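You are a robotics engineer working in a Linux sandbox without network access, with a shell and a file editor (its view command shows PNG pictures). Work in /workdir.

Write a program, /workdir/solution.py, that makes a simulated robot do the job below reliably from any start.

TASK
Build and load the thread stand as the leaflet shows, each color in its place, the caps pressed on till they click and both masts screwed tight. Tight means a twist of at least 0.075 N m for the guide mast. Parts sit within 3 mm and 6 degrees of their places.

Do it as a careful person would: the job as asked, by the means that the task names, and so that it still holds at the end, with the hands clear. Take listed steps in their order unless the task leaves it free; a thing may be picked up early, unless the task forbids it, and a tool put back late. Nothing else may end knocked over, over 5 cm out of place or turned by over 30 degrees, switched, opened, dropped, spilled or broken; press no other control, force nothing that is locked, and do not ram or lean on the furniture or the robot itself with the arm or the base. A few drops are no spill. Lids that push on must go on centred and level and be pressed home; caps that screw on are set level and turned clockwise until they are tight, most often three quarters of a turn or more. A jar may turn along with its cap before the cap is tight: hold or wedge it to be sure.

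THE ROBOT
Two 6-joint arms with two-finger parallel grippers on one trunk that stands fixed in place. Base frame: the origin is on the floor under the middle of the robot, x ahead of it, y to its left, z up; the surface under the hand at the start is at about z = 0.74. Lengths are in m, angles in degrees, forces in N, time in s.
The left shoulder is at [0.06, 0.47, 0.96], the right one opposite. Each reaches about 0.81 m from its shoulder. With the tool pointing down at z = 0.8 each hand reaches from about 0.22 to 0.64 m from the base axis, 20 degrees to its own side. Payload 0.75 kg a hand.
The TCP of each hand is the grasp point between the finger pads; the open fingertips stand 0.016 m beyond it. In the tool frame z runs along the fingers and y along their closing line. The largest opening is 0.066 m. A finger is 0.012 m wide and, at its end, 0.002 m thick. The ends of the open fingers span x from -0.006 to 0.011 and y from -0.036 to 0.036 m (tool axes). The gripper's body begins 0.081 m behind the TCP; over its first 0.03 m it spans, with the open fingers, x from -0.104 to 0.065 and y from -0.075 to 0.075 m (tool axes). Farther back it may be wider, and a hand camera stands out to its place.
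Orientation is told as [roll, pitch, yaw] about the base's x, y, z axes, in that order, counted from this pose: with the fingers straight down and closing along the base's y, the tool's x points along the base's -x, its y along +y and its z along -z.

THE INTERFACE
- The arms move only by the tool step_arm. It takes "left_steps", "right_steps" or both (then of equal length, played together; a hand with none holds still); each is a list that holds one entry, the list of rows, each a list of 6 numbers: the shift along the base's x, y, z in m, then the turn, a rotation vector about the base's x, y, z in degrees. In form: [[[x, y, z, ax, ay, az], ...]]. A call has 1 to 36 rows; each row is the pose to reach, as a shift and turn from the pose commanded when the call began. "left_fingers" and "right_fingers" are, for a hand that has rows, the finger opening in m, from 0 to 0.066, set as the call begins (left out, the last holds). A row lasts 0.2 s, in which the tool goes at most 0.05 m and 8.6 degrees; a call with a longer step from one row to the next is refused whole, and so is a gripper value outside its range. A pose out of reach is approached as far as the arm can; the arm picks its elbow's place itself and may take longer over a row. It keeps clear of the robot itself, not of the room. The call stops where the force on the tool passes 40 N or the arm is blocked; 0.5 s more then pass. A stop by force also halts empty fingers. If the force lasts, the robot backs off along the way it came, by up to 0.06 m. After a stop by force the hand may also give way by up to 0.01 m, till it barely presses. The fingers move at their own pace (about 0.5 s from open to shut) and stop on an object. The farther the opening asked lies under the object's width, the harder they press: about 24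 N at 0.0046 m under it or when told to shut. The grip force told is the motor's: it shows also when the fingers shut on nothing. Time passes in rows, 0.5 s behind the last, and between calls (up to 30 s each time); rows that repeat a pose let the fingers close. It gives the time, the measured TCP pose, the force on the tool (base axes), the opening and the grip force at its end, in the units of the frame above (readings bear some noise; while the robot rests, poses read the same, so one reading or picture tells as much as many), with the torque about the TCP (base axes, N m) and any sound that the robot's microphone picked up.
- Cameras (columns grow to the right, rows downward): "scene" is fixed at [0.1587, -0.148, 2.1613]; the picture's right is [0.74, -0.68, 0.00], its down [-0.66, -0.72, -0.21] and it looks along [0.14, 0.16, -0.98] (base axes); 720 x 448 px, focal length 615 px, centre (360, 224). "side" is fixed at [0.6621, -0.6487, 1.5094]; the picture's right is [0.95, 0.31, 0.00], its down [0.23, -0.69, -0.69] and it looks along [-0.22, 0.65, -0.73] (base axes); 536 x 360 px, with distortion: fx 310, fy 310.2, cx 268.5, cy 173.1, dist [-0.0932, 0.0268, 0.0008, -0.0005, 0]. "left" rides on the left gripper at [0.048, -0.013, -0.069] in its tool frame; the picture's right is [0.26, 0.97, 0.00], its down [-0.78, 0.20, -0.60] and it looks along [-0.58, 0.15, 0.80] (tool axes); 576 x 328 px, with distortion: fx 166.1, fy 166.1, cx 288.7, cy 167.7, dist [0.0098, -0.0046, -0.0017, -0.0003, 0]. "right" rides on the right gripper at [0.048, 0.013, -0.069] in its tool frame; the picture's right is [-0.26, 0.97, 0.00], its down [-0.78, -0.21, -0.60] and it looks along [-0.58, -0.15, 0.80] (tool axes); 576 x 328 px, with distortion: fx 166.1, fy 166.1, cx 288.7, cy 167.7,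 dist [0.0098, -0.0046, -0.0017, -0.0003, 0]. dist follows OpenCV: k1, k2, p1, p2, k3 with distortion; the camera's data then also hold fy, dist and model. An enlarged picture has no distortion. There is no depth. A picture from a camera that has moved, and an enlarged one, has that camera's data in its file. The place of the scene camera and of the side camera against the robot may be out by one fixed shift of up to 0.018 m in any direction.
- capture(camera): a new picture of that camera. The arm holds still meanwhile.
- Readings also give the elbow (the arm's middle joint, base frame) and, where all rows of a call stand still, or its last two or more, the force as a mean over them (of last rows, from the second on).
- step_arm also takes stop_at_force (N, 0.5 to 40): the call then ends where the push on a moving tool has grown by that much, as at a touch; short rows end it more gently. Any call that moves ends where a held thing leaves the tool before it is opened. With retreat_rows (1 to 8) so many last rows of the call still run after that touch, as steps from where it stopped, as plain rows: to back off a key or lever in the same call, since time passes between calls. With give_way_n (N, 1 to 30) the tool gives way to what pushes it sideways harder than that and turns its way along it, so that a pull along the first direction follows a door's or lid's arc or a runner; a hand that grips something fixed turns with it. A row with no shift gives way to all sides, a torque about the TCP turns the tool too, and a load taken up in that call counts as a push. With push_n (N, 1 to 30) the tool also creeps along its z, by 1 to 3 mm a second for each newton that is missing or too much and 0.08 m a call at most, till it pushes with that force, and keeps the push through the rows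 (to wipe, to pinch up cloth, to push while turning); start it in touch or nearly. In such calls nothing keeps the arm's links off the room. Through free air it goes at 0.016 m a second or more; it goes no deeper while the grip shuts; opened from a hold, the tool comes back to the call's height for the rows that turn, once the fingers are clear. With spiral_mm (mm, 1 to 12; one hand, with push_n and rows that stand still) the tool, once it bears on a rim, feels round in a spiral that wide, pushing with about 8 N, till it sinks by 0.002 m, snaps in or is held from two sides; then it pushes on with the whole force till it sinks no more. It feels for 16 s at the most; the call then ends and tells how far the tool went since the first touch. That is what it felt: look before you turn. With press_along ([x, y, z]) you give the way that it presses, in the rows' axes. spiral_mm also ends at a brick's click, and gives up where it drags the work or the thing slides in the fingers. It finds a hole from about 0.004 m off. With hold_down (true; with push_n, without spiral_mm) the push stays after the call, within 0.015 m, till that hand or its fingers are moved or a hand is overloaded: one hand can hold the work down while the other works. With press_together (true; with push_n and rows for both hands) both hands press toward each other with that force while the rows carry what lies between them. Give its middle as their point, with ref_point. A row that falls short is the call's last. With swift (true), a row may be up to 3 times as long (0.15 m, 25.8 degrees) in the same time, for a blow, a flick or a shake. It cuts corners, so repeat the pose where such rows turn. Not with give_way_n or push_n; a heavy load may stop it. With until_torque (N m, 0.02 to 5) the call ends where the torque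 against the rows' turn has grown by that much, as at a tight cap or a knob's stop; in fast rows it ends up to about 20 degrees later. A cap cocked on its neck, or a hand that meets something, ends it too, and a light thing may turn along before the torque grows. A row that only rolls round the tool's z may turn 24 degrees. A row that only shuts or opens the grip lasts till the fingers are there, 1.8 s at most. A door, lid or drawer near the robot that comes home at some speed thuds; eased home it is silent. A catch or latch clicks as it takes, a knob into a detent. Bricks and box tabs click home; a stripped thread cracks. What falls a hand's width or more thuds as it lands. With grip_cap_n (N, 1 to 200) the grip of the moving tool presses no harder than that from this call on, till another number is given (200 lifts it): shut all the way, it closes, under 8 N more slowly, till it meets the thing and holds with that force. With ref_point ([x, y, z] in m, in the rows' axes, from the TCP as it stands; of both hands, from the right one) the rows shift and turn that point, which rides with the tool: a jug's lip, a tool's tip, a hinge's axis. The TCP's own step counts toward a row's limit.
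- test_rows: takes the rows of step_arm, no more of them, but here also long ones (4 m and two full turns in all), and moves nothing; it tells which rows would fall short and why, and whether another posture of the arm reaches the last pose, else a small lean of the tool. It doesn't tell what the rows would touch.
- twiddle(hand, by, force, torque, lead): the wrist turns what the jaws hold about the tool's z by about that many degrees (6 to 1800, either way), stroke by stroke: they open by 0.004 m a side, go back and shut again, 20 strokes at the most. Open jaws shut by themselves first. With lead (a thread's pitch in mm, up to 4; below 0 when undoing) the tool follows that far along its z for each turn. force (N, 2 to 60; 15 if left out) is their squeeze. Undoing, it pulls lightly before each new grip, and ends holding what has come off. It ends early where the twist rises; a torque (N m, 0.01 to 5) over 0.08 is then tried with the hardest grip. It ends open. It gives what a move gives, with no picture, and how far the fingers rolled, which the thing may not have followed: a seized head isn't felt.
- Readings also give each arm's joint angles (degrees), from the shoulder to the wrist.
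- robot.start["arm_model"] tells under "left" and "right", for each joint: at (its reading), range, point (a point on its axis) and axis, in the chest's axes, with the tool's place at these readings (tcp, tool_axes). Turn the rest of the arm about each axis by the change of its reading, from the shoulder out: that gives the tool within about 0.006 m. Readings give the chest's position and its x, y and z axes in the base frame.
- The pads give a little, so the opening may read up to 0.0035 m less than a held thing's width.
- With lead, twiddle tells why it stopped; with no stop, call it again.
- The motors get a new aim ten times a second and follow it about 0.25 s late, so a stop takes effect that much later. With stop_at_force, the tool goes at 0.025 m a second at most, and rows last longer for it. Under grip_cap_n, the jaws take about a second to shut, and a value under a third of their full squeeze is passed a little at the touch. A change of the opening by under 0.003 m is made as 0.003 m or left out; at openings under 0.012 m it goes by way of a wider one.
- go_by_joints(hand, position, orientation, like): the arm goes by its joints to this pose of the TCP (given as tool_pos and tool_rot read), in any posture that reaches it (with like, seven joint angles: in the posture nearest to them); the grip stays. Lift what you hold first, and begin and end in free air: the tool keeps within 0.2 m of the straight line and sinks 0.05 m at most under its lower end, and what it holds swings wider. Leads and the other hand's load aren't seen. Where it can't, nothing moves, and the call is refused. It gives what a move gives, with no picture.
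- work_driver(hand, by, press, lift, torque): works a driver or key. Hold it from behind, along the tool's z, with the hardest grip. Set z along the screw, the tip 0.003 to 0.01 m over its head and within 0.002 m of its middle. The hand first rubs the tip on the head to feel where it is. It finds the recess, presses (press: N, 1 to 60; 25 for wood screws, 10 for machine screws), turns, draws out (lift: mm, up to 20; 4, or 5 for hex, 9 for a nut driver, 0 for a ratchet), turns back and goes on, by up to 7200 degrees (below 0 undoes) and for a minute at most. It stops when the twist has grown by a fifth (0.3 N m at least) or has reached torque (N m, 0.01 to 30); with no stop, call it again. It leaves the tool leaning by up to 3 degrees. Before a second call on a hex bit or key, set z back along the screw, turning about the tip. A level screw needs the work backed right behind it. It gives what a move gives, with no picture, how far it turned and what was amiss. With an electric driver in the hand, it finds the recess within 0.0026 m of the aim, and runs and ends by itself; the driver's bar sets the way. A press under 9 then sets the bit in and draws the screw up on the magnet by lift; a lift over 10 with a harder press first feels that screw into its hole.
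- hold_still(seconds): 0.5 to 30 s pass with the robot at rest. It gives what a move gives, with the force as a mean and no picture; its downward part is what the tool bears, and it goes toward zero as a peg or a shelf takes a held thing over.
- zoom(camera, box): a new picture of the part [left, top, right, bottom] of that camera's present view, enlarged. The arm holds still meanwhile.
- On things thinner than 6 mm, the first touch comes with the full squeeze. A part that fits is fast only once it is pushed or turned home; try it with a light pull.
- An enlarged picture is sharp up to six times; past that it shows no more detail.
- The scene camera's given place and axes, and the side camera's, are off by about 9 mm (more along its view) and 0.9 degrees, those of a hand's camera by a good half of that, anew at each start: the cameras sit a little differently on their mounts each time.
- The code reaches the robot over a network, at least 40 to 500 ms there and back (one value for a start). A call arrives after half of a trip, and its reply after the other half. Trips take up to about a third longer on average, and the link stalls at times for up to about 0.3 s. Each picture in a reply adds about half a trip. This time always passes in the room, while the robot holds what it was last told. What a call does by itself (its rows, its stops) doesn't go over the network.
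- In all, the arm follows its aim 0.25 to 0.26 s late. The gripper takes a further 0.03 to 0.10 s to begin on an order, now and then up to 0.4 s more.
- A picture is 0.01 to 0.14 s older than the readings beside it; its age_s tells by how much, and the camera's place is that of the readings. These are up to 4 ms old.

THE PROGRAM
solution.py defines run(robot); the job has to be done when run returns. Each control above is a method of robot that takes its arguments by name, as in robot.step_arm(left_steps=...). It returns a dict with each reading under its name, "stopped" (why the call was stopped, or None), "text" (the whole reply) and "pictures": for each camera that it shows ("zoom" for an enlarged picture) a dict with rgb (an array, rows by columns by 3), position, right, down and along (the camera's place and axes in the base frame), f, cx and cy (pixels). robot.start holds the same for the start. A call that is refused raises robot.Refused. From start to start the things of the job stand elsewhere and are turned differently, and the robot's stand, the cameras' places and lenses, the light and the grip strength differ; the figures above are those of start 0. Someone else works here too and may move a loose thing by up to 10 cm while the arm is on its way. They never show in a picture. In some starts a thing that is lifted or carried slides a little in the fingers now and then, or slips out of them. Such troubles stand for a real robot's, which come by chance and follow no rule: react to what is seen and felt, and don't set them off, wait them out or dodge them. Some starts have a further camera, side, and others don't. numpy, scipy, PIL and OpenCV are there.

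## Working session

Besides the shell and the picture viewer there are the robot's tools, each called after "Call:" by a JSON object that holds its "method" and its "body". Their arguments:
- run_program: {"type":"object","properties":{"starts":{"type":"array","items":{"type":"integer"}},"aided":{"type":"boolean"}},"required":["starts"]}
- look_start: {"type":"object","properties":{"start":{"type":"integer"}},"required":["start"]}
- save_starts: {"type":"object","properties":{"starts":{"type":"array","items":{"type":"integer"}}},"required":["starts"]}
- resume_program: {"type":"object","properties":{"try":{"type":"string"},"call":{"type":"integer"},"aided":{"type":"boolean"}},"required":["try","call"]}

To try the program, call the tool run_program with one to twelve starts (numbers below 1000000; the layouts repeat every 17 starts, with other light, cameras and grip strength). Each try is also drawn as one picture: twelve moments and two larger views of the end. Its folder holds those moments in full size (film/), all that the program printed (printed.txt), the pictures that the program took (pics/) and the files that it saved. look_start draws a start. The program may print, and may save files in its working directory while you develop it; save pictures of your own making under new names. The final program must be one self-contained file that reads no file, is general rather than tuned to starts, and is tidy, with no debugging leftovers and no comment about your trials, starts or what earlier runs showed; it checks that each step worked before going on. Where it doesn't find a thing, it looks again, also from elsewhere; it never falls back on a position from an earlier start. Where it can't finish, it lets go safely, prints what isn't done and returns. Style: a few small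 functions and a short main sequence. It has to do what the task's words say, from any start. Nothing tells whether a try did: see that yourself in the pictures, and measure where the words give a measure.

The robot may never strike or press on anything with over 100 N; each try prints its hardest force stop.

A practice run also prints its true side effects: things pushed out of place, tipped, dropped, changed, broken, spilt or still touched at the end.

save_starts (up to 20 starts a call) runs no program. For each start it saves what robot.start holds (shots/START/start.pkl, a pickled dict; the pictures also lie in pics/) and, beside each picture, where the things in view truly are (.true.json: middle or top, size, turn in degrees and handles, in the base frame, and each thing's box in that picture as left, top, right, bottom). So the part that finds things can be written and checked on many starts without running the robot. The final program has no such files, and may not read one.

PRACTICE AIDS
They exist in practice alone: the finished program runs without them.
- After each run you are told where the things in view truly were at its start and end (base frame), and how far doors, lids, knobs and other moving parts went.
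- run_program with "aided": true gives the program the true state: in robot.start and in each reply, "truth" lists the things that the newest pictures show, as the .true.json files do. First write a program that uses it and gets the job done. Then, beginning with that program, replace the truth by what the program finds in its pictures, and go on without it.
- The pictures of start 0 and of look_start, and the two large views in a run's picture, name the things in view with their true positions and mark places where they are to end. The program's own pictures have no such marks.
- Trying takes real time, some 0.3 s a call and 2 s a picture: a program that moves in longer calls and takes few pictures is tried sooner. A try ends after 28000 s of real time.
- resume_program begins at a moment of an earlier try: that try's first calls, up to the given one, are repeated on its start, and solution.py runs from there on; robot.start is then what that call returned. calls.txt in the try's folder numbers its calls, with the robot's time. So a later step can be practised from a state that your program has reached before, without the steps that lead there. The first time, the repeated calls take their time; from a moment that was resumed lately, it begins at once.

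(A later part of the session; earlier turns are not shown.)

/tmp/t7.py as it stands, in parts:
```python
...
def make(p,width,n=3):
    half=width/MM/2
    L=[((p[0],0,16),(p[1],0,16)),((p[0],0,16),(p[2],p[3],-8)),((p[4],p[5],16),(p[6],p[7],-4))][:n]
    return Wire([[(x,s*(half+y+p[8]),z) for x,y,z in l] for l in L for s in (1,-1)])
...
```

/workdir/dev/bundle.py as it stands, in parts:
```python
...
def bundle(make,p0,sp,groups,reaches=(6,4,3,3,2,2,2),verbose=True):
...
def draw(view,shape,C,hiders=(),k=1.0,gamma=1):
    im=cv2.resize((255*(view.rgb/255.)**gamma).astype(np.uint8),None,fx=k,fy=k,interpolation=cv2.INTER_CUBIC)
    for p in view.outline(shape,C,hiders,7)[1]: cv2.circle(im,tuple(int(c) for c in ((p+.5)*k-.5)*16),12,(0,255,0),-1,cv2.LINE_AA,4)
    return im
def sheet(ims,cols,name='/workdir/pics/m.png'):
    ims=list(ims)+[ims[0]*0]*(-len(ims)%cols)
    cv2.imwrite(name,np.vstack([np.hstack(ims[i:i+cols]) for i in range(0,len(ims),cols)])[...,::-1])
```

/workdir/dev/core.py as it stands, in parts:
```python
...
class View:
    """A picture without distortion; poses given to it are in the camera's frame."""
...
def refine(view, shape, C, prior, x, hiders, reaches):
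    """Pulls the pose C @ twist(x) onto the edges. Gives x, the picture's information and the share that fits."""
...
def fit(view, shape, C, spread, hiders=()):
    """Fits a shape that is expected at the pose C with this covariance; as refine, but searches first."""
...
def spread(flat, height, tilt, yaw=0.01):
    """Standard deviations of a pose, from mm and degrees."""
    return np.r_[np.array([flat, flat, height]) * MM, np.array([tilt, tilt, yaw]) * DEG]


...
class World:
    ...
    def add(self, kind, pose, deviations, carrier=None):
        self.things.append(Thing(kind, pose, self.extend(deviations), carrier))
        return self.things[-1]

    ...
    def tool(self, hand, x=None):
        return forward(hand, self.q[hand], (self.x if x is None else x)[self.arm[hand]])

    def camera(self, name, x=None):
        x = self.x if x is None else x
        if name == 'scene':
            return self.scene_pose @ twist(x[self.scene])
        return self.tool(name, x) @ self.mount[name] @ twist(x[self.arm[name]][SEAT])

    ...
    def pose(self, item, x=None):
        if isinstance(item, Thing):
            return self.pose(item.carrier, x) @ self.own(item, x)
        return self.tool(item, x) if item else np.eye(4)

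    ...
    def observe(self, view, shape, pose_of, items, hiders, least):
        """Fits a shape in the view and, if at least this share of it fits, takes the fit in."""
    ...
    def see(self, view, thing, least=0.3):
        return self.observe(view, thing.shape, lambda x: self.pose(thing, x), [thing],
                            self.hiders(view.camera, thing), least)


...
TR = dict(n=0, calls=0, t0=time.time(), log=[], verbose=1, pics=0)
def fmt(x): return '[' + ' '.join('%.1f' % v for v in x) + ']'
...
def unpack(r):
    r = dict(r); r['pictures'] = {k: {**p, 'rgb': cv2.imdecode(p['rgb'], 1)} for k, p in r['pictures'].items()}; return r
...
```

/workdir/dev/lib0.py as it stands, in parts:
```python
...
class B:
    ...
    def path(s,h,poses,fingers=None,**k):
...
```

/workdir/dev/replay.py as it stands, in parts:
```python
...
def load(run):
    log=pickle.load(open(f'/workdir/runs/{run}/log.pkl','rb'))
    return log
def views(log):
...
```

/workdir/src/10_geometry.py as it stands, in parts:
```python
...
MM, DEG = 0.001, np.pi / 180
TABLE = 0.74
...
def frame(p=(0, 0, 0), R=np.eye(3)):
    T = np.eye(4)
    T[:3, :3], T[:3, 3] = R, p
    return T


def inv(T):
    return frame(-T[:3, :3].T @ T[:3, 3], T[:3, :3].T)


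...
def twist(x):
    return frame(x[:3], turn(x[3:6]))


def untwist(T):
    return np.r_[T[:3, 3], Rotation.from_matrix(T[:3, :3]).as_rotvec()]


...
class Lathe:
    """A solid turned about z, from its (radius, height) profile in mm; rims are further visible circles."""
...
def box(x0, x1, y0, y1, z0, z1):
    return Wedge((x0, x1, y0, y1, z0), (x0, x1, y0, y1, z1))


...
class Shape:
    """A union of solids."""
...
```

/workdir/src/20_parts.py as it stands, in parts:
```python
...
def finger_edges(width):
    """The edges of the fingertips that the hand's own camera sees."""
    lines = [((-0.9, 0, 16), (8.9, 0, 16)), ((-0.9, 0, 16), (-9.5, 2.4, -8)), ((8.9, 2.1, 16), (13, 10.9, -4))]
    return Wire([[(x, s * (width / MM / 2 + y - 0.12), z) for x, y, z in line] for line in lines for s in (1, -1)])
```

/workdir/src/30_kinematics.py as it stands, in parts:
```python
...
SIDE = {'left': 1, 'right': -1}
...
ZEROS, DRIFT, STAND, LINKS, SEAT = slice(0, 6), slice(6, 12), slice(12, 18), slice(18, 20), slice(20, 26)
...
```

```bash
cd /workdir; head -75 runs/016_start28/printed.txt | cut -c1-110; cat > /tmp/c1.py <<'E'
import sys; sys.path.insert(0,'/workdir/dev')
from bundle import *
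log=load('016_start28')
things=pickle.load(open('/workdir/runs/016_start28/things.pkl','rb'))
print([(i,k) for i,(k,p) in enumerate(things)])
out={}
for i,(n,a,r) in enumerate(log):
    if n=='note':
        out.setdefault(things[a['things'][0]][0],[]).append(unpack(log[i-1][2])['pictures']['zoom']['rgb'])
for k,v in out.items(): print(k,len(v),v[0].shape)
sheet(out['seat'][:3]+out['cone'][:3]+out['reel'][:3],3,'/workdir/pics/m.png')
sheet(out['bobbin'][:3]+out['cap'][:6],3,'/workdir/pics/m2.png')
sheet(out['mast'][-6:]+out['base'][-6:-3],3,'/workdir/pics/m3.png')
E
python3 /tmp/c1.py
```

```text
   see 1 left finger f388 n90 share 0.99 sur 2.2 d[5.1 1.4 -7.2] r[-0.2 -0.2 0.5]
   see 2 right finger f396 n86 share 1.00 sur 1.4 d[1.8 -1.5 -4.7] r[-0.3 0.2 0.1]
   see 3 left base f304 n183 share 0.79 sur 1.8 d[3.9 2.1 5.6] r[-3.0 2.3 5.7]
   see 4 left base f204 n190 share 0.72 sur 1.0 d[1.3 -0.7 0.2] r[0.0 -0.1 -0.2]
   see 5 left base f277 n205 share 0.78 sur 1.4 d[-0.3 0.4 0.3] r[-0.1 0.3 -0.0]
   see 6 left base f288 n245 share 0.82 sur 1.6 d[-2.1 0.9 -0.6] r[0.2 0.2 0.0]
   see 7 left seat f528 n312 share 0.63 sur 2.3 d[-0.3 0.5 -2.0] r[0.2 -0.1 -0.0]
   see 8 left seat f610 n313 share 0.70 sur 1.7 d[-0.1 1.1 -0.7] r[0.1 -0.2 -0.1]
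   see 9 left seat f841 n283 share 0.73 sur 0.4 d[0.5 -0.3 0.2] r[-0.0 -0.1 -0.0]
   see 10 left seat f494 n297 share 0.73 sur 1.3 d[0.4 0.1 -0.5] r[0.0 -0.0 0.0]
   see 11 left seat f666 n299 share 0.77 sur 1.1 d[0.1 0.7 -0.1] r[-0.1 0.1 0.1]
no view seat 0 55
   see 12 left cone f513 n375 share 0.32 sur 2.4 d[-1.9 -0.0 -0.4] r[0.4 -0.3 -0.0]
   see 13 left cone f561 n359 share 0.25 sur 2.6 d[0.4 1.3 0.9] r[-0.1 -0.1 0.0]
   see 14 left cone f470 n276 share 0.33 sur 3.8 d[2.0 1.9 0.4] r[0.2 -0.5 -0.1]
   see 15 left cone f386 n260 share 0.31 sur 0.9 d[0.5 -0.4 0.1] r[-0.1 -0.0 0.0]
   see 16 left cone f564 n244 share 0.31 sur 1.6 d[-0.3 1.4 -0.2] r[0.1 0.1 0.1]
no view cone 0 55
   see 17 left reel f633 n316 share 0.68 sur 4.4 d[-3.0 -1.1 4.4] r[-0.1 -0.7 0.2]
   see 18 left reel f598 n308 share 0.69 sur 8.1 d[1.3 2.5 1.4] r[-1.0 -0.2 0.3]
   see 19 left reel f545 n295 share 0.67 sur 2.5 d[-1.5 -0.1 0.8] r[-0.2 -0.0 0.2]
   see 20 left reel f532 n294 share 0.61 sur 4.8 d[0.5 -3.2 -0.4] r[0.1 -0.0 -0.5]
   see 21 left reel f626 n296 share 0.60 sur 6.7 d[-1.3 4.9 -1.1] r[-0.1 0.1 0.6]
no view reel 0 55
   see 22 left base f988 n152 share 0.69 sur 2.6 d[-1.3 -0.3 0.5] r[-0.1 -0.0 -0.0]
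   see 23 left base f989 n144 share 0.70 sur 1.5 d[0.2 -0.1 0.5] r[-0.0 0.1 0.2]
   see 24 left base f998 n64 share 0.76 sur 1.5 d[0.0 0.5 0.9] r[0.0 -0.1 -0.0]
   see 25 left base f988 n229 share 0.87 sur 1.3 d[0.6 0.1 0.9] r[-0.1 -0.1 0.0]
   see 26 left base f988 n83 share 0.82 sur 2.3 d[0.1 -0.8 -0.8] r[-0.0 0.2 -0.0]
   see 27 left base f969 n125 share 0.88 sur 2.6 d[0.7 -0.0 0.6] r[0.0 0.2 0.0]
   see 28 left guide f995 n167 share 0.63 sur 2.7 d[2.2 0.3 -2.7] r[0.1 -0.0 0.7]
   see 29 right base f304 n181 share 0.83 sur 1.4 d[1.6 7.2 10.3] r[2.9 -0.9 -1.5]
   see 30 right base f208 n202 share 0.80 sur 0.4 d[-0.4 -0.0 -0.4] r[-0.0 0.2 -0.0]
   see 31 right base f276 n210 share 0.76 sur 1.1 d[-0.6 0.6 1.1] r[0.2 0.1 0.2]
   see 32 right base f282 n249 share 0.74 sur 0.9 d[-0.8 0.2 -0.1] r[-0.0 -0.0 -0.0]
   see 33 right bobbin f987 n293 share 0.62 sur 2.4 d[-2.9 0.6 1.8] r[0.2 -0.3 -0.1]
   see 34 right bobbin f978 n297 share 0.59 sur 2.8 d[0.5 1.8 0.6] r[-0.1 -0.3 0.0]
   see 35 right bobbin f995 n181 share 0.63 sur 3.7 d[0.8 -2.2 1.0] r[-0.1 -0.3 0.1]
   see 36 right bobbin f998 n208 share 0.61 sur 1.9 d[0.3 -0.3 -0.5] r[0.2 -0.0 -0.0]
   see 37 right bobbin f985 n182 share 0.62 sur 1.8 d[-1.4 -0.4 -0.9] r[0.0 0.1 0.1]
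no view bobbin 0 55
   see 38 right cap f765 n365 share 0.20 sur 2.2 d[5.7 5.3 2.3] r[-0.1 -0.2 0.0]
   see 39 right cap f755 n359 share 0.15 sur 1.9 d[6.1 8.6 -0.7] r[0.2 -0.1 0.1]
   see 40 right cap f999 n253 share 0.15 sur 1.5 d[5.9 5.3 1.1] r[-0.2 -0.2 0.1]
   see 41 right cap f921 n353 share 0.47 sur 4.1 d[0.3 0.5 4.7] r[-0.5 -0.7 -0.0]
   see 42 right cap f994 n177 share 0.13 sur 4.6 d[2.2 7.0 -0.1] r[0.4 -0.1 0.5]
no view cap 0 55
   see 43 right mast f252 n125 share 0.75 sur 2.8 d[2.5 -1.3 1.1] r[0.3 1.0 -0.0]
   see 44 right mast f280 n176 share 0.64 sur 1.5 d[1.3 0.0 -0.0] r[0.0 -0.2 0.0]
   see 45 right mast f366 n144 share 0.65 sur 1.2 d[0.2 0.9 0.4] r[0.0 -0.0 0.1]
   see 46 right mast f417 n235 share 0.62 sur 0.8 d[0.0 0.6 -0.1] r[0.0 -0.1 0.1]
   see 47 right mast f502 n171 share 0.59 sur 0.6 d[0.4 -0.2 0.1] r[-0.0 -0.0 -0.0]
no view mast 0 55
   see 48 right block f272 n93 share 0.84 sur 4.7 d[-1.3 1.2 -3.9] r[-0.1 0.3 -0.1]
   see 49 right cone_pin f272 n53 share 0.73 sur 0.4 d[-0.8 1.2 -0.2] r[0.2 0.0 -0.0]
   see 50 right cone_pin f272 n58 share 0.70 sur 0.4 d[-0.1 0.8 -0.2] r[-0.0 -0.0 -0.0]
   see 51 right cone_pin f272 n58 share 0.83 sur 0.9 d[1.2 0.5 -0.5] r[-0.2 -0.4 0.0]
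   see 52 right spool_pin f272 n66 share 0.69 sur 0.6 d[0.2 0.7 -0.2] r[0.4 0.2 -0.0]
   see 53 right spool_pin f272 n66 share 0.67 sur 1.1 d[1.9 0.7 -0.1] r[-0.2 -1.0 0.0]
   see 54 right block f264 n124 share 0.70 sur 4.1 d[-0.2 0.6 -3.0] r[0.2 0.1 0.1]
   see 55 right cone_pin f264 n19 share 0.72 sur 0.4 d[0.1 -0.1 -0.0] r[0.1 -0.1 -0.0]
   see 56 right cone_pin f264 n56 share 0.87 sur 0.9 d[0.5 0.0 -0.4] r[0.1 -0.3 0.0]
   see 57 right cone_pin f264 n52 share 0.87 sur 1.1 d[-0.6 0.1 -0.4] r[0.2 0.3 -0.0]
   see 58 right spool_pin f264 n66 share 0.73 sur 0.8 d[-0.1 -0.4 -0.1] r[-0.1 0.0 0.0]
   see 59 right spool_pin f264 n62 share 0.75 sur 1.8 d[-1.1 0.1 -0.1] r[0.1 0.8 -0.0]
   see 60 right block f280 n127 share 0.81 sur 2.5 d[-0.9 -0.7 -2.1] r[-0.1 0.3 -0.1]
   see 61 right cone_pin f280 n49 share 0.72 sur 0.6 d[-0.2 0.1 -0.1] r[0.0 0.1 0.0]
   see 62 right cone_pin f280 n50 share 0.80 sur 1.3 d[-0.3 0.3 0.0] r[0.0 0.2 0.0]
   see 63 right cone_pin f280 n30 share 0.81 sur 0.7 d[-0.2 0.4 -0.1] r[0.2 0.2 -0.0]
   see 64 right spool_pin f280 n60 share 0.74 sur 0.6 d[-0.0 0.1 -0.1] r[-0.0 -0.0 0.0]
   see 65 right spool_pin f280 n68 share 0.78 sur 1.1 d[-0.1 0.3 -0.1] r[0.1 0.1 -0.0]
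   see 66 right block f298 n110 share 0.74 sur 3.1 d[-1.5 -1.3 -1.7] r[-0.0 0.3 -0.1]
   see 67 right cone_pin f298 n45 share 0.76 sur 0.4 d[-0.0 0.0 -0.1] r[-0.0 0.1 -0.0]
   see 68 right cone_pin f298 n51 share 0.75 sur 0.9 d[-0.3 0.1 -0.1] r[0.1 0.3 -0.0]
   see 69 right cone_pin f298 n59 share 0.78 sur 0.6 d[-0.1 0.0 -0.1] r[0.1 0.1 -0.0]
[(0, 'base'), (1, 'cone pin'), (2, 'seat'), (3, 'cone'), (4, 'cone pin'), (5, 'seat'), (6, 'cone'), (7, 'cone pin'), (8, 'seat'), (9, 'cone'), (10, 'spool pin'), (11, 'reel'), (12, 'spool pin'), (13, 'reel'), (14, 'bobbin'), (15, 'guide'), (16, 'cap'), (17, 'cap'), (18, 'block'), (19, 'mast'), (20, 'mast'), (21, 'leaflet')]
base 20 (326, 576, 3)
seat 5 (326, 576, 3)
cone 5 (326, 576, 3)
reel 5 (326, 576, 3)
guide 3 (326, 576, 3)
bobbin 5 (326, 576, 3)
cap 5 (326, 576, 3)
mast 11 (326, 576, 3)
block 5 (326, 576, 3)
spool pin 2 (326, 576, 3)
cone pin 2 (326, 576, 3)
```

View /workdir/pics/m.png

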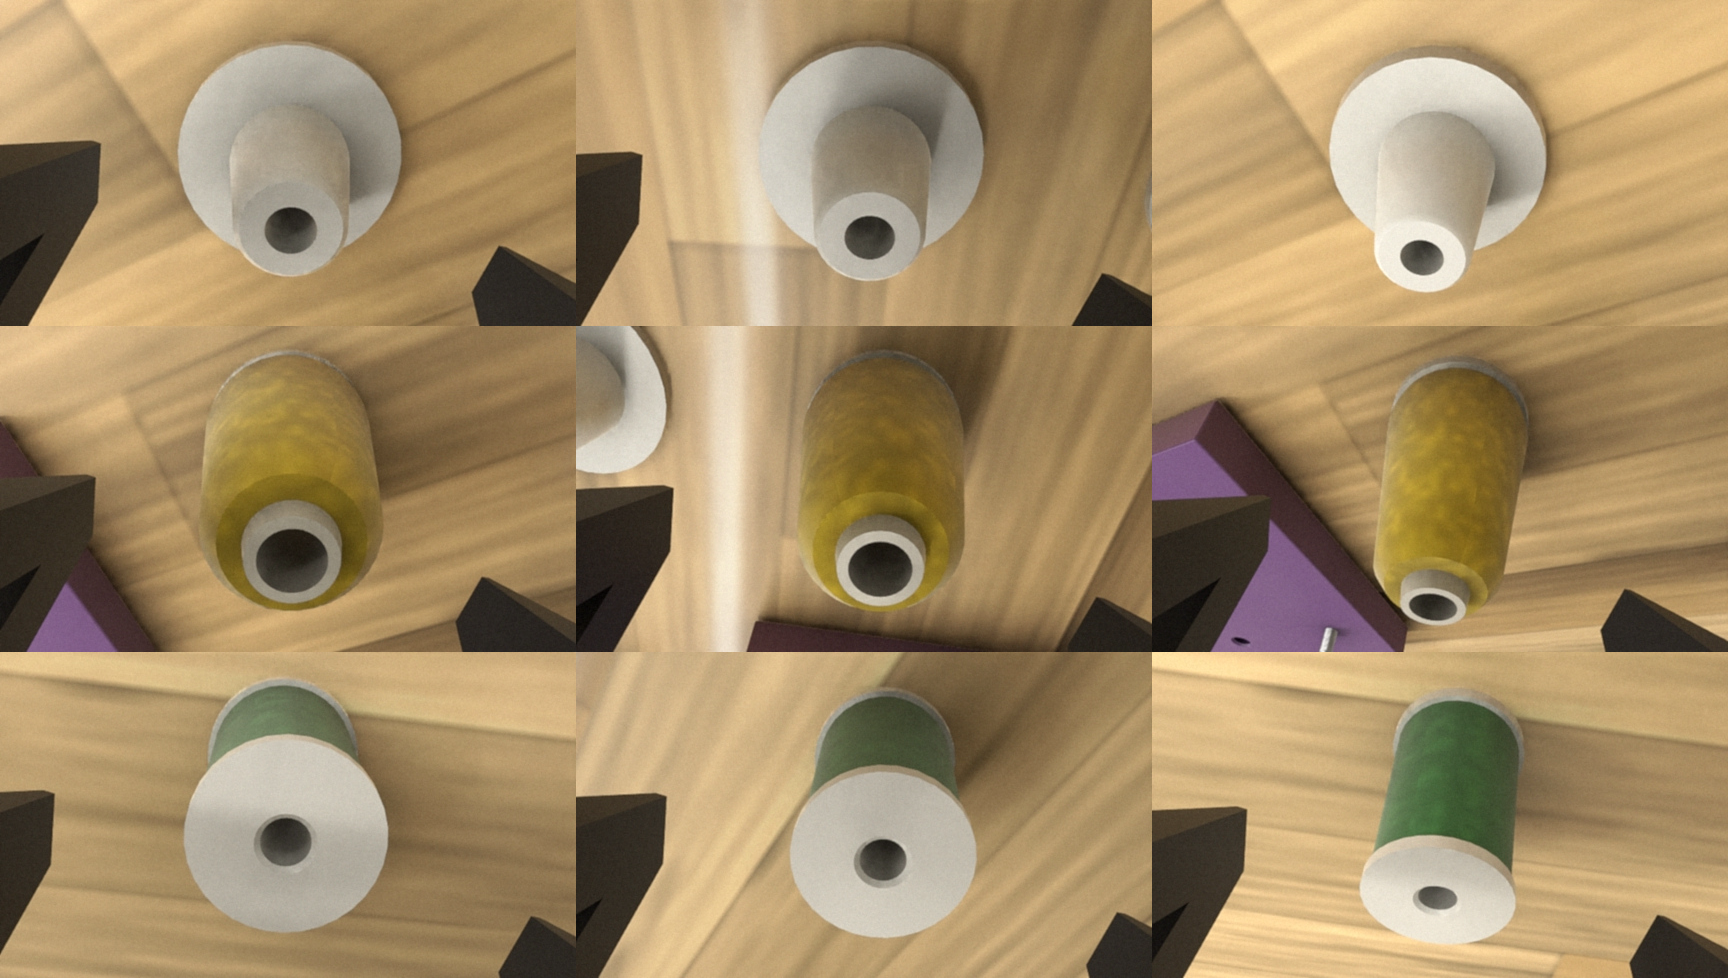

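View /workdir/pics/m2.png

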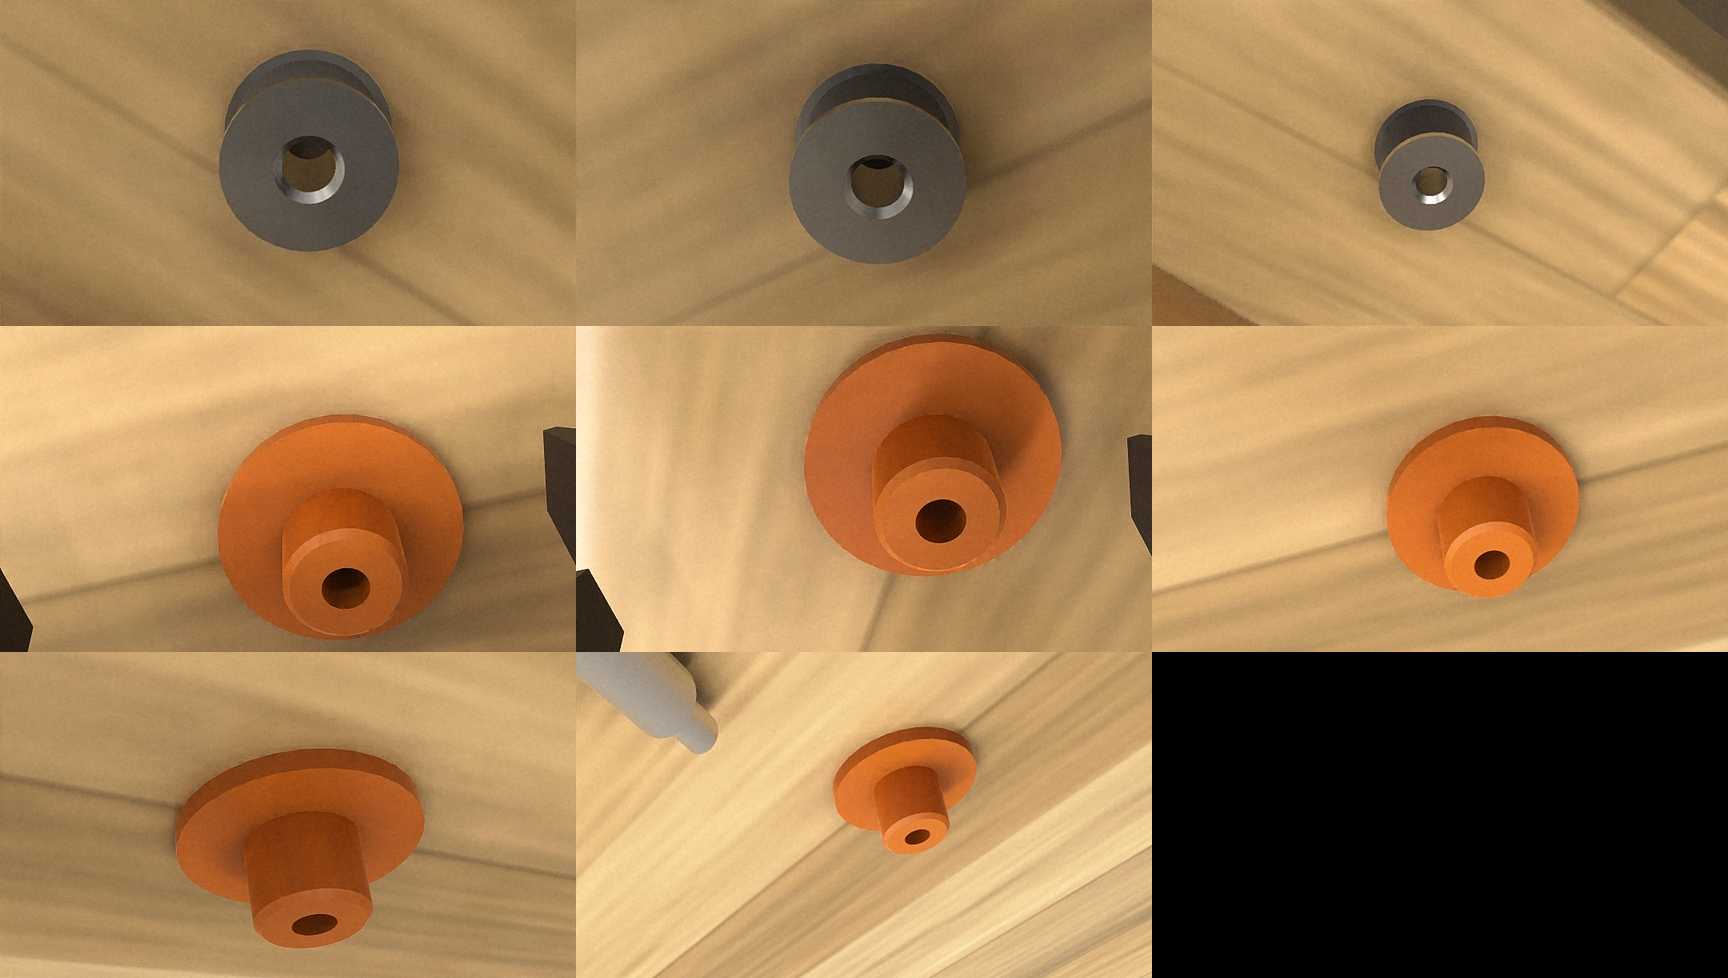

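View /workdir/pics/m3.png

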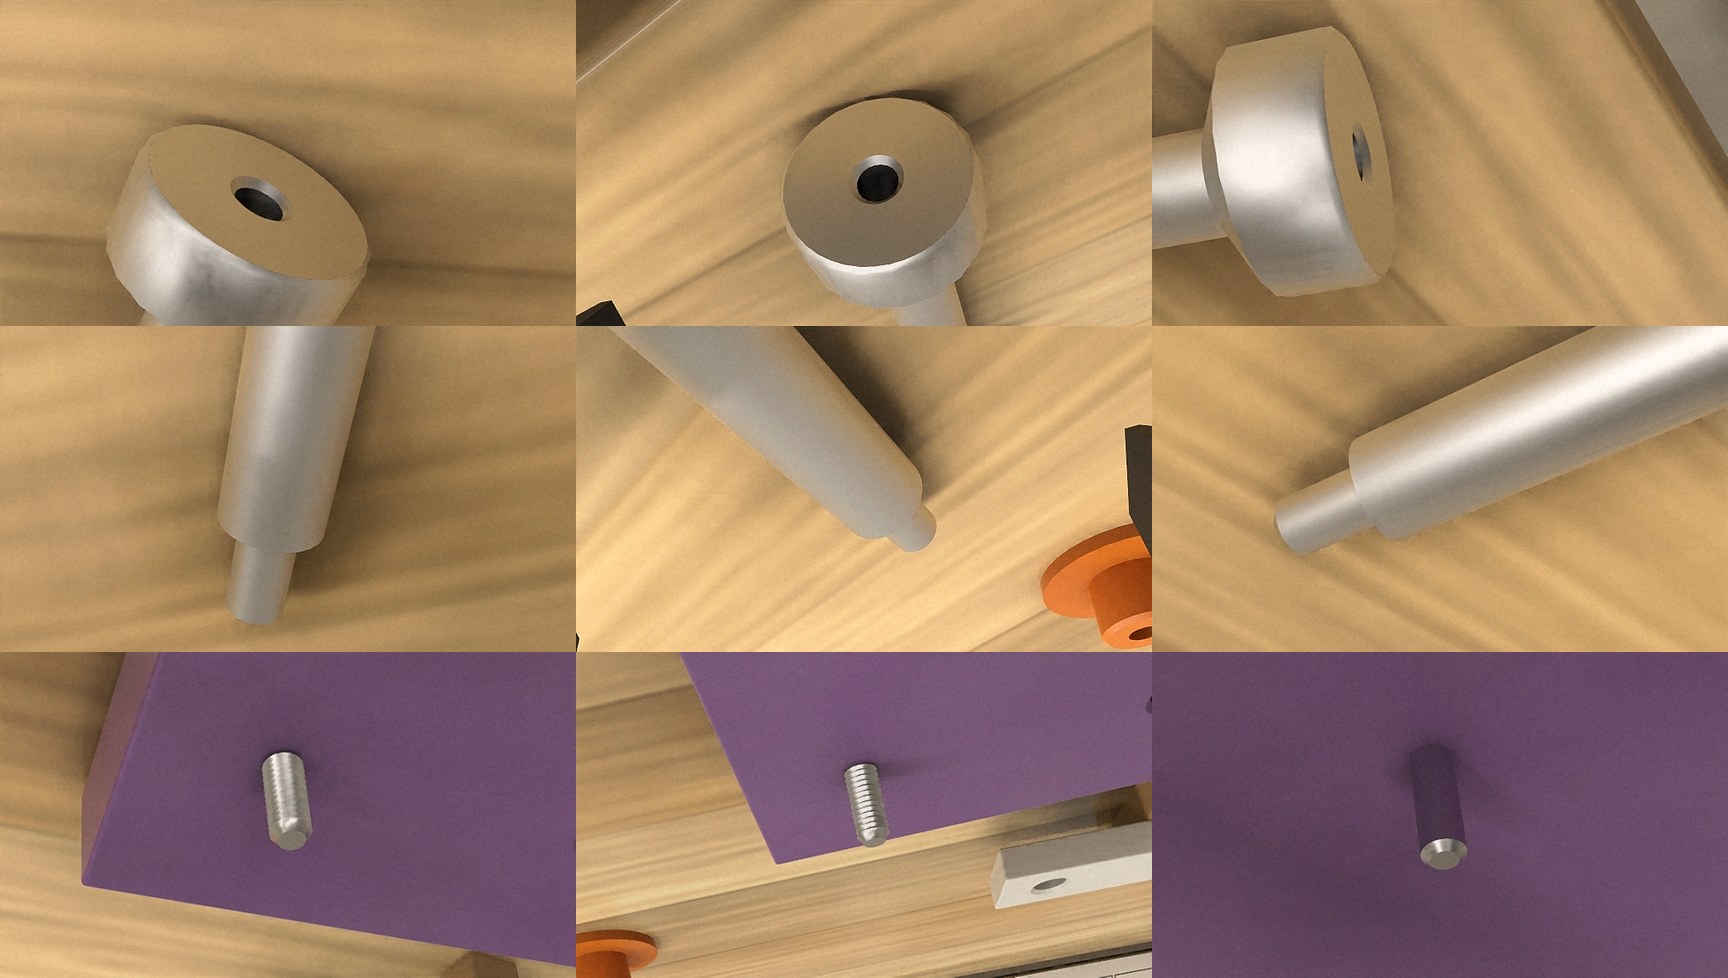

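```bash
cd /workdir; python3 - <<'E'
import sys; sys.path.insert(0,'/workdir/dev')
from bundle import *
log=load('016_start28')
seen=set()
for t in log[0][2]['truth']:
    if t['name'] not in seen: print(t); seen.add(t['name'])
E
```

```text
{'name': 'thread stand base', 'centre': [0.478, -0.012, 0.759], 'size': [0.3, 0.14, 0.038], 'yaw': -89.0, 'tilt': 0, 'foot_top_z': [0.74, 0.778]}
{'name': 'cone pin', 'centre': [0.434, -0.219, 0.791], 'size': [0.008, 0.008, 0.09], 'yaw': -100.0, 'tilt': 0, 'foot_top_z': [0.746, 0.836]}
{'name': 'cone seat', 'centre': [0.313, 0.318, 0.756], 'size': [0.046, 0.046, 0.032], 'yaw': -86.0, 'tilt': 0, 'foot_top_z': [0.74, 0.772]}
{'name': 'thread cone', 'centre': [0.409, 0.382, 0.775], 'size': [0.043, 0.041, 0.07], 'yaw': -174.0, 'tilt': 0, 'foot_top_z': [0.74, 0.81]}
{'name': 'spool pin', 'centre': [0.38, -0.234, 0.784], 'size': [0.008, 0.008, 0.076], 'yaw': -100.0, 'tilt': 0, 'foot_top_z': [0.746, 0.822]}
{'name': 'thread reel', 'centre': [0.626, 0.375, 0.765], 'size': [0.034, 0.032, 0.05], 'yaw': -17.0, 'tilt': 0, 'foot_top_z': [0.74, 0.79]}
{'name': 'wound bobbin', 'centre': [0.3, -0.203, 0.746], 'size': [0.021, 0.02, 0.012], 'yaw': -169.0, 'tilt': 0, 'foot_top_z': [0.74, 0.752]}
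{'name': 'thread guide', 'centre': [0.614, 0.035, 0.756], 'size': [0.284, 0.022, 0.009], 'yaw': -94.0, 'tilt': 0, 'foot_top_z': [0.752, 0.761]}
```

```bash
cd /workdir; cat > /tmp/c2.py <<'E'
import sys; sys.path.insert(0,'/workdir/dev')
from bundle import *
TR['draw']=0
log=load('016_start28')
things=pickle.load(open('/workdir/runs/016_start28/things.pkl','rb'))
# replay with fingers + base only, twice (second pass uses the final static errors)
data=[]
for i,rig,v in views(log):
    w=rig.world
    if v is None:
        base=w.add('base',things[0][1],spread(3,.05,.05,1)); continue
    if log[i+1][0]!='note':
        w.observe(v,finger_edges(w.width[v.camera]),lambda x:w.tool(v.camera,x),[],(),.6); continue
    ids=log[i+1][1]['things']
    if ids==[0]: w.see(v,base,.55)
    data.append((ids,v.camera,w.q[v.camera].copy(),i))
x=w.x.copy()
for h in SIDE: x[w.arm[h][DRIFT]]=0
out=[]
for ids,c,q,i in data:
    w.q[c]=q; out.append((ids,i,w.camera(c,x)))
pickle.dump((out,w.pose(base)),open('/tmp/cams.pkl','wb'))
print(w.pose(base))
E
python3 /tmp/c2.py | tail -5
cat > /tmp/c3.py <<'E'
import sys; sys.path.insert(0,'/workdir/dev')
from bundle import *
log=load('016_start28')
things=pickle.load(open('/workdir/runs/016_start28/things.pkl','rb'))
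cams,B=pickle.load(open('/tmp/cams.pkl','rb'))
things[0]=('base',B)
def sets(kind,sel=slice(None)):
    return [(View('c',unpack(log[i][2])['pictures']['zoom']),inv(Cw)@(things[k][1] if kind in('mast','base','block','guide','cone pin','spool pin') else frame([*things[k][1][:2,3],TABLE]))) for ids,i,Cw in cams for k in ids if things[k][0]==kind][sel]
def go(kind,make,p0,sp,sel=slice(None),S0=spread(6,2,.3,.3),S1=spread(.8,.8,.25,.25),reaches=(10,8,6,6,4,4,3,2,2),cols=3,name='m',k=1.):
    groups=[]
    for v,C in sets(kind,sel):
        x,H,share=fit(v,make(np.array(p0,float),None),C,np.diag(S0**2))
        print('first',round(share,2),fmt(x[:3]/MM),fmt(x[3:]/DEG))
        groups.append(dict(x=x,S=np.diag(S1**2),views=[(v,C,None,())]))
    m=np.median([g['x'] for g in groups],0); m[2:]*=(kind=='mast')
    for g in groups:
        v,C,_,_=g['views'][0]; g['views']=[(v,C@twist(m),None,())]; g['x']=untwist(inv(twist(m))@twist(g['x']))
    p=bundle(make,p0,sp,groups,reaches,verbose=False); print(kind,p)
    for g in groups: print(fmt(g['x'][:3]/MM),fmt(g['x'][3:]/DEG),'%.2f'%refine(g['views'][0][0],make(p,None),g['views'][0][1],np.linalg.inv(g['S']),g['x'],(),[2])[2])
    sheet([draw(g['views'][0][0],make(p,None),g['views'][0][1]@twist(g['x']),k=k) for g in groups][:9],cols,f'/workdir/pics/{name}.png')
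    return p
if __name__=='__main__':
  for kind in sys.argv[1:]:
    if kind=='seat':
        go('seat',lambda p,e:Shape(Lathe([(p[0],0),(p[0],p[1]),(p[2],p[1]),(p[3],p[4])],[(p[5],p[4])],(p[6],p[7],0))),[23,4,12.3,8.7,32,4.4,0,0],[.1,1,1,1,.3,1,1,1],name='m')
    if kind=='cone':
        go('cone',lambda p,e:Shape(Lathe([(p[0],0),(p[0],p[1]),(p[2],p[1]),(p[3],p[4]),(p[5],p[6]),(p[7],p[6]),(p[11],70)],[(p[8],70)],(p[9],p[10],0))),[20.5,4,20,14.5,60,11.5,65,7.6,5.3,0,0,7.2],[.3,1,1,2,3,2,2,1,1,1,1,1],name='m2')
    if kind=='reel':
        go('reel',lambda p,e:Shape(Lathe([(p[0],0),(p[0],p[1]),(p[2],p[1]),(p[2],50-p[1]),(p[0],50-p[1]),(p[0],50)],[(p[3],50),(p[4],50-p[7])],(p[5],p[6],0))),[16.5,2.5,15,5.2,4.3,0,0,.8],[.5,1,1,1,1,1,1,.3],name='m3')
    if kind=='bobbin':
        go('bobbin',lambda p,e:Shape(Lathe([(p[0],0),(p[0],p[1]),(p[2],p[1]),(p[2],p[8]-p[1]),(p[0],p[8]-p[1]),(p[0],p[8])],[(p[3],p[8]),(p[4],p[8]-p[7])],(p[5],p[6],0))),[10.25,.7,9,4.1,3.2,0,0,.8,11.7],[.2,.5,1,1,1,1,1,.3,.3],name='m4')
    if kind=='cap':
        go('cap',lambda p,e:Shape(Lathe([(p[0],0),(p[0],p[1]),(p[2],p[1]),(p[2],p[3]-p[4]),(p[2]-p[4],p[3])],[(p[5],p[3])],(p[6],p[7],0))),[18,3,8,17,.8,3,0,0],[2,1,1,2,.3,1,1,1],name='m5',S0=spread(7,3,.3,.3),reaches=(16,14,12,10,8,6,6,4,4,3,2,2))
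E
python3 /tmp/c3.py seat cone reel bobbin cap
```

```text
   see 22 right base f988 n127 share 0.86 sur 1.7 d[0.4 -0.2 0.4] r[-0.1 0.1 -0.0]
[[ 1.   -0.02  0.01  0.48]
 [ 0.02  1.    0.   -0.01]
 [-0.01 -0.    1.    0.74]
 [ 0.    0.    0.    1.  ]]
first 0.63 [-1.7 0.2 -0.8] [0.1 0.2 -0.0]
first 0.71 [-1.7 1.0 -1.0] [0.1 -0.0 0.0]
first 0.72 [-1.6 0.4 -0.6] [0.1 0.1 -0.0]
first 0.72 [-1.2 0.2 -1.2] [-0.1 0.1 -0.0]
first 0.77 [-1.2 1.1 -0.9] [-0.1 0.0 0.0]
sd [0.05 0.03 0.03 0.03 0.07 0.02 0.33 0.21]
seat [22.93  3.99 12.43  8.82 31.88  4.24 -0.03  0.27]
[-0.2 -0.4 -0.6] [0.3 -0.0 0.0] 0.67
[-0.1 0.5 -0.7] [0.2 -0.1 0.0] 0.73
[-0.2 -0.1 -0.1] [0.1 0.0 0.0] 0.78
[0.1 -0.5 -0.9] [-0.0 0.1 0.0] 0.75
[0.3 0.8 -0.7] [-0.0 0.0 -0.0] 0.78
first 0.29 [-2.0 -0.7 0.7] [0.0 -0.4 -0.0]
first 0.26 [-1.8 0.5 2.7] [-0.6 -0.2 0.0]
first 0.31 [-2.1 3.1 1.5] [-0.1 -1.0 -0.0]
first 0.4 [-5.6 -1.0 0.7] [0.0 -0.2 0.0]
first 0.33 [0.3 1.1 -1.4] [-0.3 0.4 -0.0]
sd [0.08 0.1  0.05 0.04 0.09 0.04 0.04 0.05 0.04 0.26 0.09 0.04]
cone [20.82  5.5  21.36 15.92 59.92 12.42 65.11  8.12  5.53  0.47 -0.02  7.67]
[0.5 -0.8 -4.6] [0.6 0.8 -0.0] 0.32
[0.8 -0.4 -2.9] [1.6 -0.4 -0.0] 0.29
[1.0 0.3 0.8] [-0.8 -1.7 -0.0] 0.67
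[-3.2 -1.1 0.2] [-0.0 0.5 -0.0] 0.50
[1.2 1.9 -0.4] [-0.8 -0.3 0.0] 0.64
first 0.66 [3.0 0.4 1.7] [-0.1 -0.1 0.0]
first 0.65 [2.8 2.7 1.7] [-0.4 -0.2 -0.0]
first 0.56 [2.8 0.9 0.5] [-0.2 -1.1 -0.0]
first 0.5 [4.0 0.2 -0.3] [0.6 -1.3 -0.0]
first 0.55 [4.0 0.9 -1.2] [-0.5 -0.3 -0.0]
sd [0.02 0.03 0.02 0.04 1.   0.08 0.06 0.3 ]
reel [16.97  3.05 15.72  4.53  4.3   1.16  0.2   0.8 ]
[-0.0 -0.5 -1.1] [-0.0 0.0 -0.0] 0.81
[-0.6 0.5 -1.0] [-0.1 -0.1 0.0] 0.83
[0.1 -0.1 -1.2] [-0.0 -0.1 -0.0] 0.89
[0.6 -0.0 -1.3] [0.0 -0.1 -0.0] 0.84
[-0.0 0.6 -1.2] [-0.2 -0.1 0.0] 0.92
first 0.71 [-0.6 0.8 3.3] [0.0 0.2 -0.0]
first 0.68 [-0.7 2.2 3.4] [-0.3 -0.1 0.0]
first 0.7 [-0.6 -0.7 5.8] [0.1 -0.1 -0.0]
first 0.73 [0.6 -1.6 4.0] [0.3 0.0 -0.0]
first 0.71 [-1.4 -1.4 3.9] [0.1 -0.0 -0.0]
sd [0.   0.01 0.01 0.01 1.   0.01 0.01 0.3  0.01]
bobbin [10.47  0.21  9.32  4.17  3.2   0.02  0.15  0.8  11.09]
[0.6 1.8 1.9] [-0.2 0.5 -0.0] 0.92
[0.7 2.4 2.5] [-0.8 -1.3 0.0] 0.79
[1.7 1.3 3.5] [-0.1 0.0 -0.0] 0.91
[1.5 1.4 2.7] [-0.1 0.1 -0.0] 0.96
[0.7 1.4 2.4] [-0.2 0.2 0.0] 0.92
first 0.54 [10.0 4.7 -0.2] [0.8 -0.4 0.0]
first 0.54 [10.2 4.8 -0.0] [0.1 -0.0 0.0]
first 0.43 [6.0 4.9 5.5] [-0.0 -0.7 -0.0]
first 0.4 [5.1 0.7 3.1] [0.2 -0.4 0.0]
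first 0.58 [10.5 5.2 1.2] [0.0 0.2 -0.0]
sd [0.03 0.02 0.01 0.02 0.01 0.02 0.02 0.02]
cap [18.05  3.    8.55 15.54  0.34  3.24  0.68  0.21]
[-0.7 -0.3 -0.2] [0.1 0.0 0.0] 0.75
[-0.5 -0.2 -0.1] [0.4 0.1 -0.0] 0.76
[0.5 -0.2 0.3] [0.1 -0.1 -0.0] 0.79
[0.5 -0.4 0.5] [0.1 -0.1 -0.0] 0.75
[0.6 -0.4 0.6] [-0.1 0.0 -0.0] 0.83
```

```bash
cd /workdir; cat > /tmp/c4.py <<'E'
from c3 import *
def base(p,e):
    T=p[0]
    return Shape(box(-70,70,-150,150,0,T),*[Lathe([],[(p[1],T)],(sx*p[2],y*p[3]/70,0)) for sx,y in ((1,70),(1,0),(1,-70))],
      *[Lathe([],[(p[1],T)],(-p[4],y*p[5],0)) for y in (1,-1)],
      *[Lathe([(p[6],T),(p[6],p[7]-1),(p[6]-1,p[7])],at=(p[8],y*p[9],0)) for y in (1,-1)],
      Lathe([(p[10],T),(p[10],p[11]-1),(p[10]-1,p[11])],at=(-p[12],0,0)))
go('base',base,[20,5.3,35,70,35,70,3,38,35,128,2.8,34,35],[2,1,1,1,1,1,1,2,1,1,1,2,1],S0=spread(1.5,1.5,.3,.3),S1=spread(1.5,1.5,.4,.4),name='m',reaches=(6,4,4,3,3,3,2,2,2))
E
cd /tmp; python3 c4.py | tail -23
```

```text
first 0.9 [-0.6 -0.2 0.7] [-0.1 0.3 -0.0]
sd [0.07 0.02 0.08 0.12 0.11 0.13 0.01 0.11 0.1  0.04 0.01 0.09 0.1 ]
base [ 19.1    5.37  35.77  70.04  34.52  70.     2.97  37.    35.35 128.18   2.82  33.82  34.73]
[0.1 -0.1 0.4] [0.0 -0.1 0.0] 0.62
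[0.5 -0.2 0.3] [-0.0 -0.0 -0.1] 0.69
[0.1 0.3 0.7] [0.1 0.0 -0.1] 0.70
[-0.2 0.1 1.1] [0.1 -0.1 -0.0] 0.68
[-0.4 0.0 1.5] [-0.0 -0.0 -0.0] 0.73
[1.8 0.1 0.7] [-0.0 0.5 0.3] 0.81
[-0.3 0.3 1.8] [0.1 -0.2 -0.0] 0.82
[0.1 -0.1 0.9] [-0.1 -0.2 -0.1] 0.87
[-0.6 -0.1 1.1] [0.1 -0.3 0.1] 0.85
[-0.3 -0.0 1.1] [-0.0 -0.1 0.1] 0.91
[-0.2 -0.1 0.8] [-0.1 -0.0 -0.0] 0.65
[-0.1 0.5 0.6] [0.0 -0.1 -0.0] 0.73
[-0.4 0.0 1.2] [-0.1 0.0 -0.0] 0.69
[-0.4 0.1 1.1] [-0.1 -0.1 -0.1] 0.77
[-1.3 -0.3 1.8] [0.1 -0.3 0.1] 0.77
[-0.6 0.6 1.9] [0.0 0.2 -0.0] 0.79
[-0.2 0.3 2.0] [-0.0 0.0 -0.0] 0.70
[-0.4 -0.2 1.2] [-0.0 -0.0 0.1] 0.87
[-0.9 -0.4 0.8] [-0.0 -0.1 -0.1] 0.84
[-1.1 -0.0 1.5] [-0.1 -0.0 -0.1] 0.93
```

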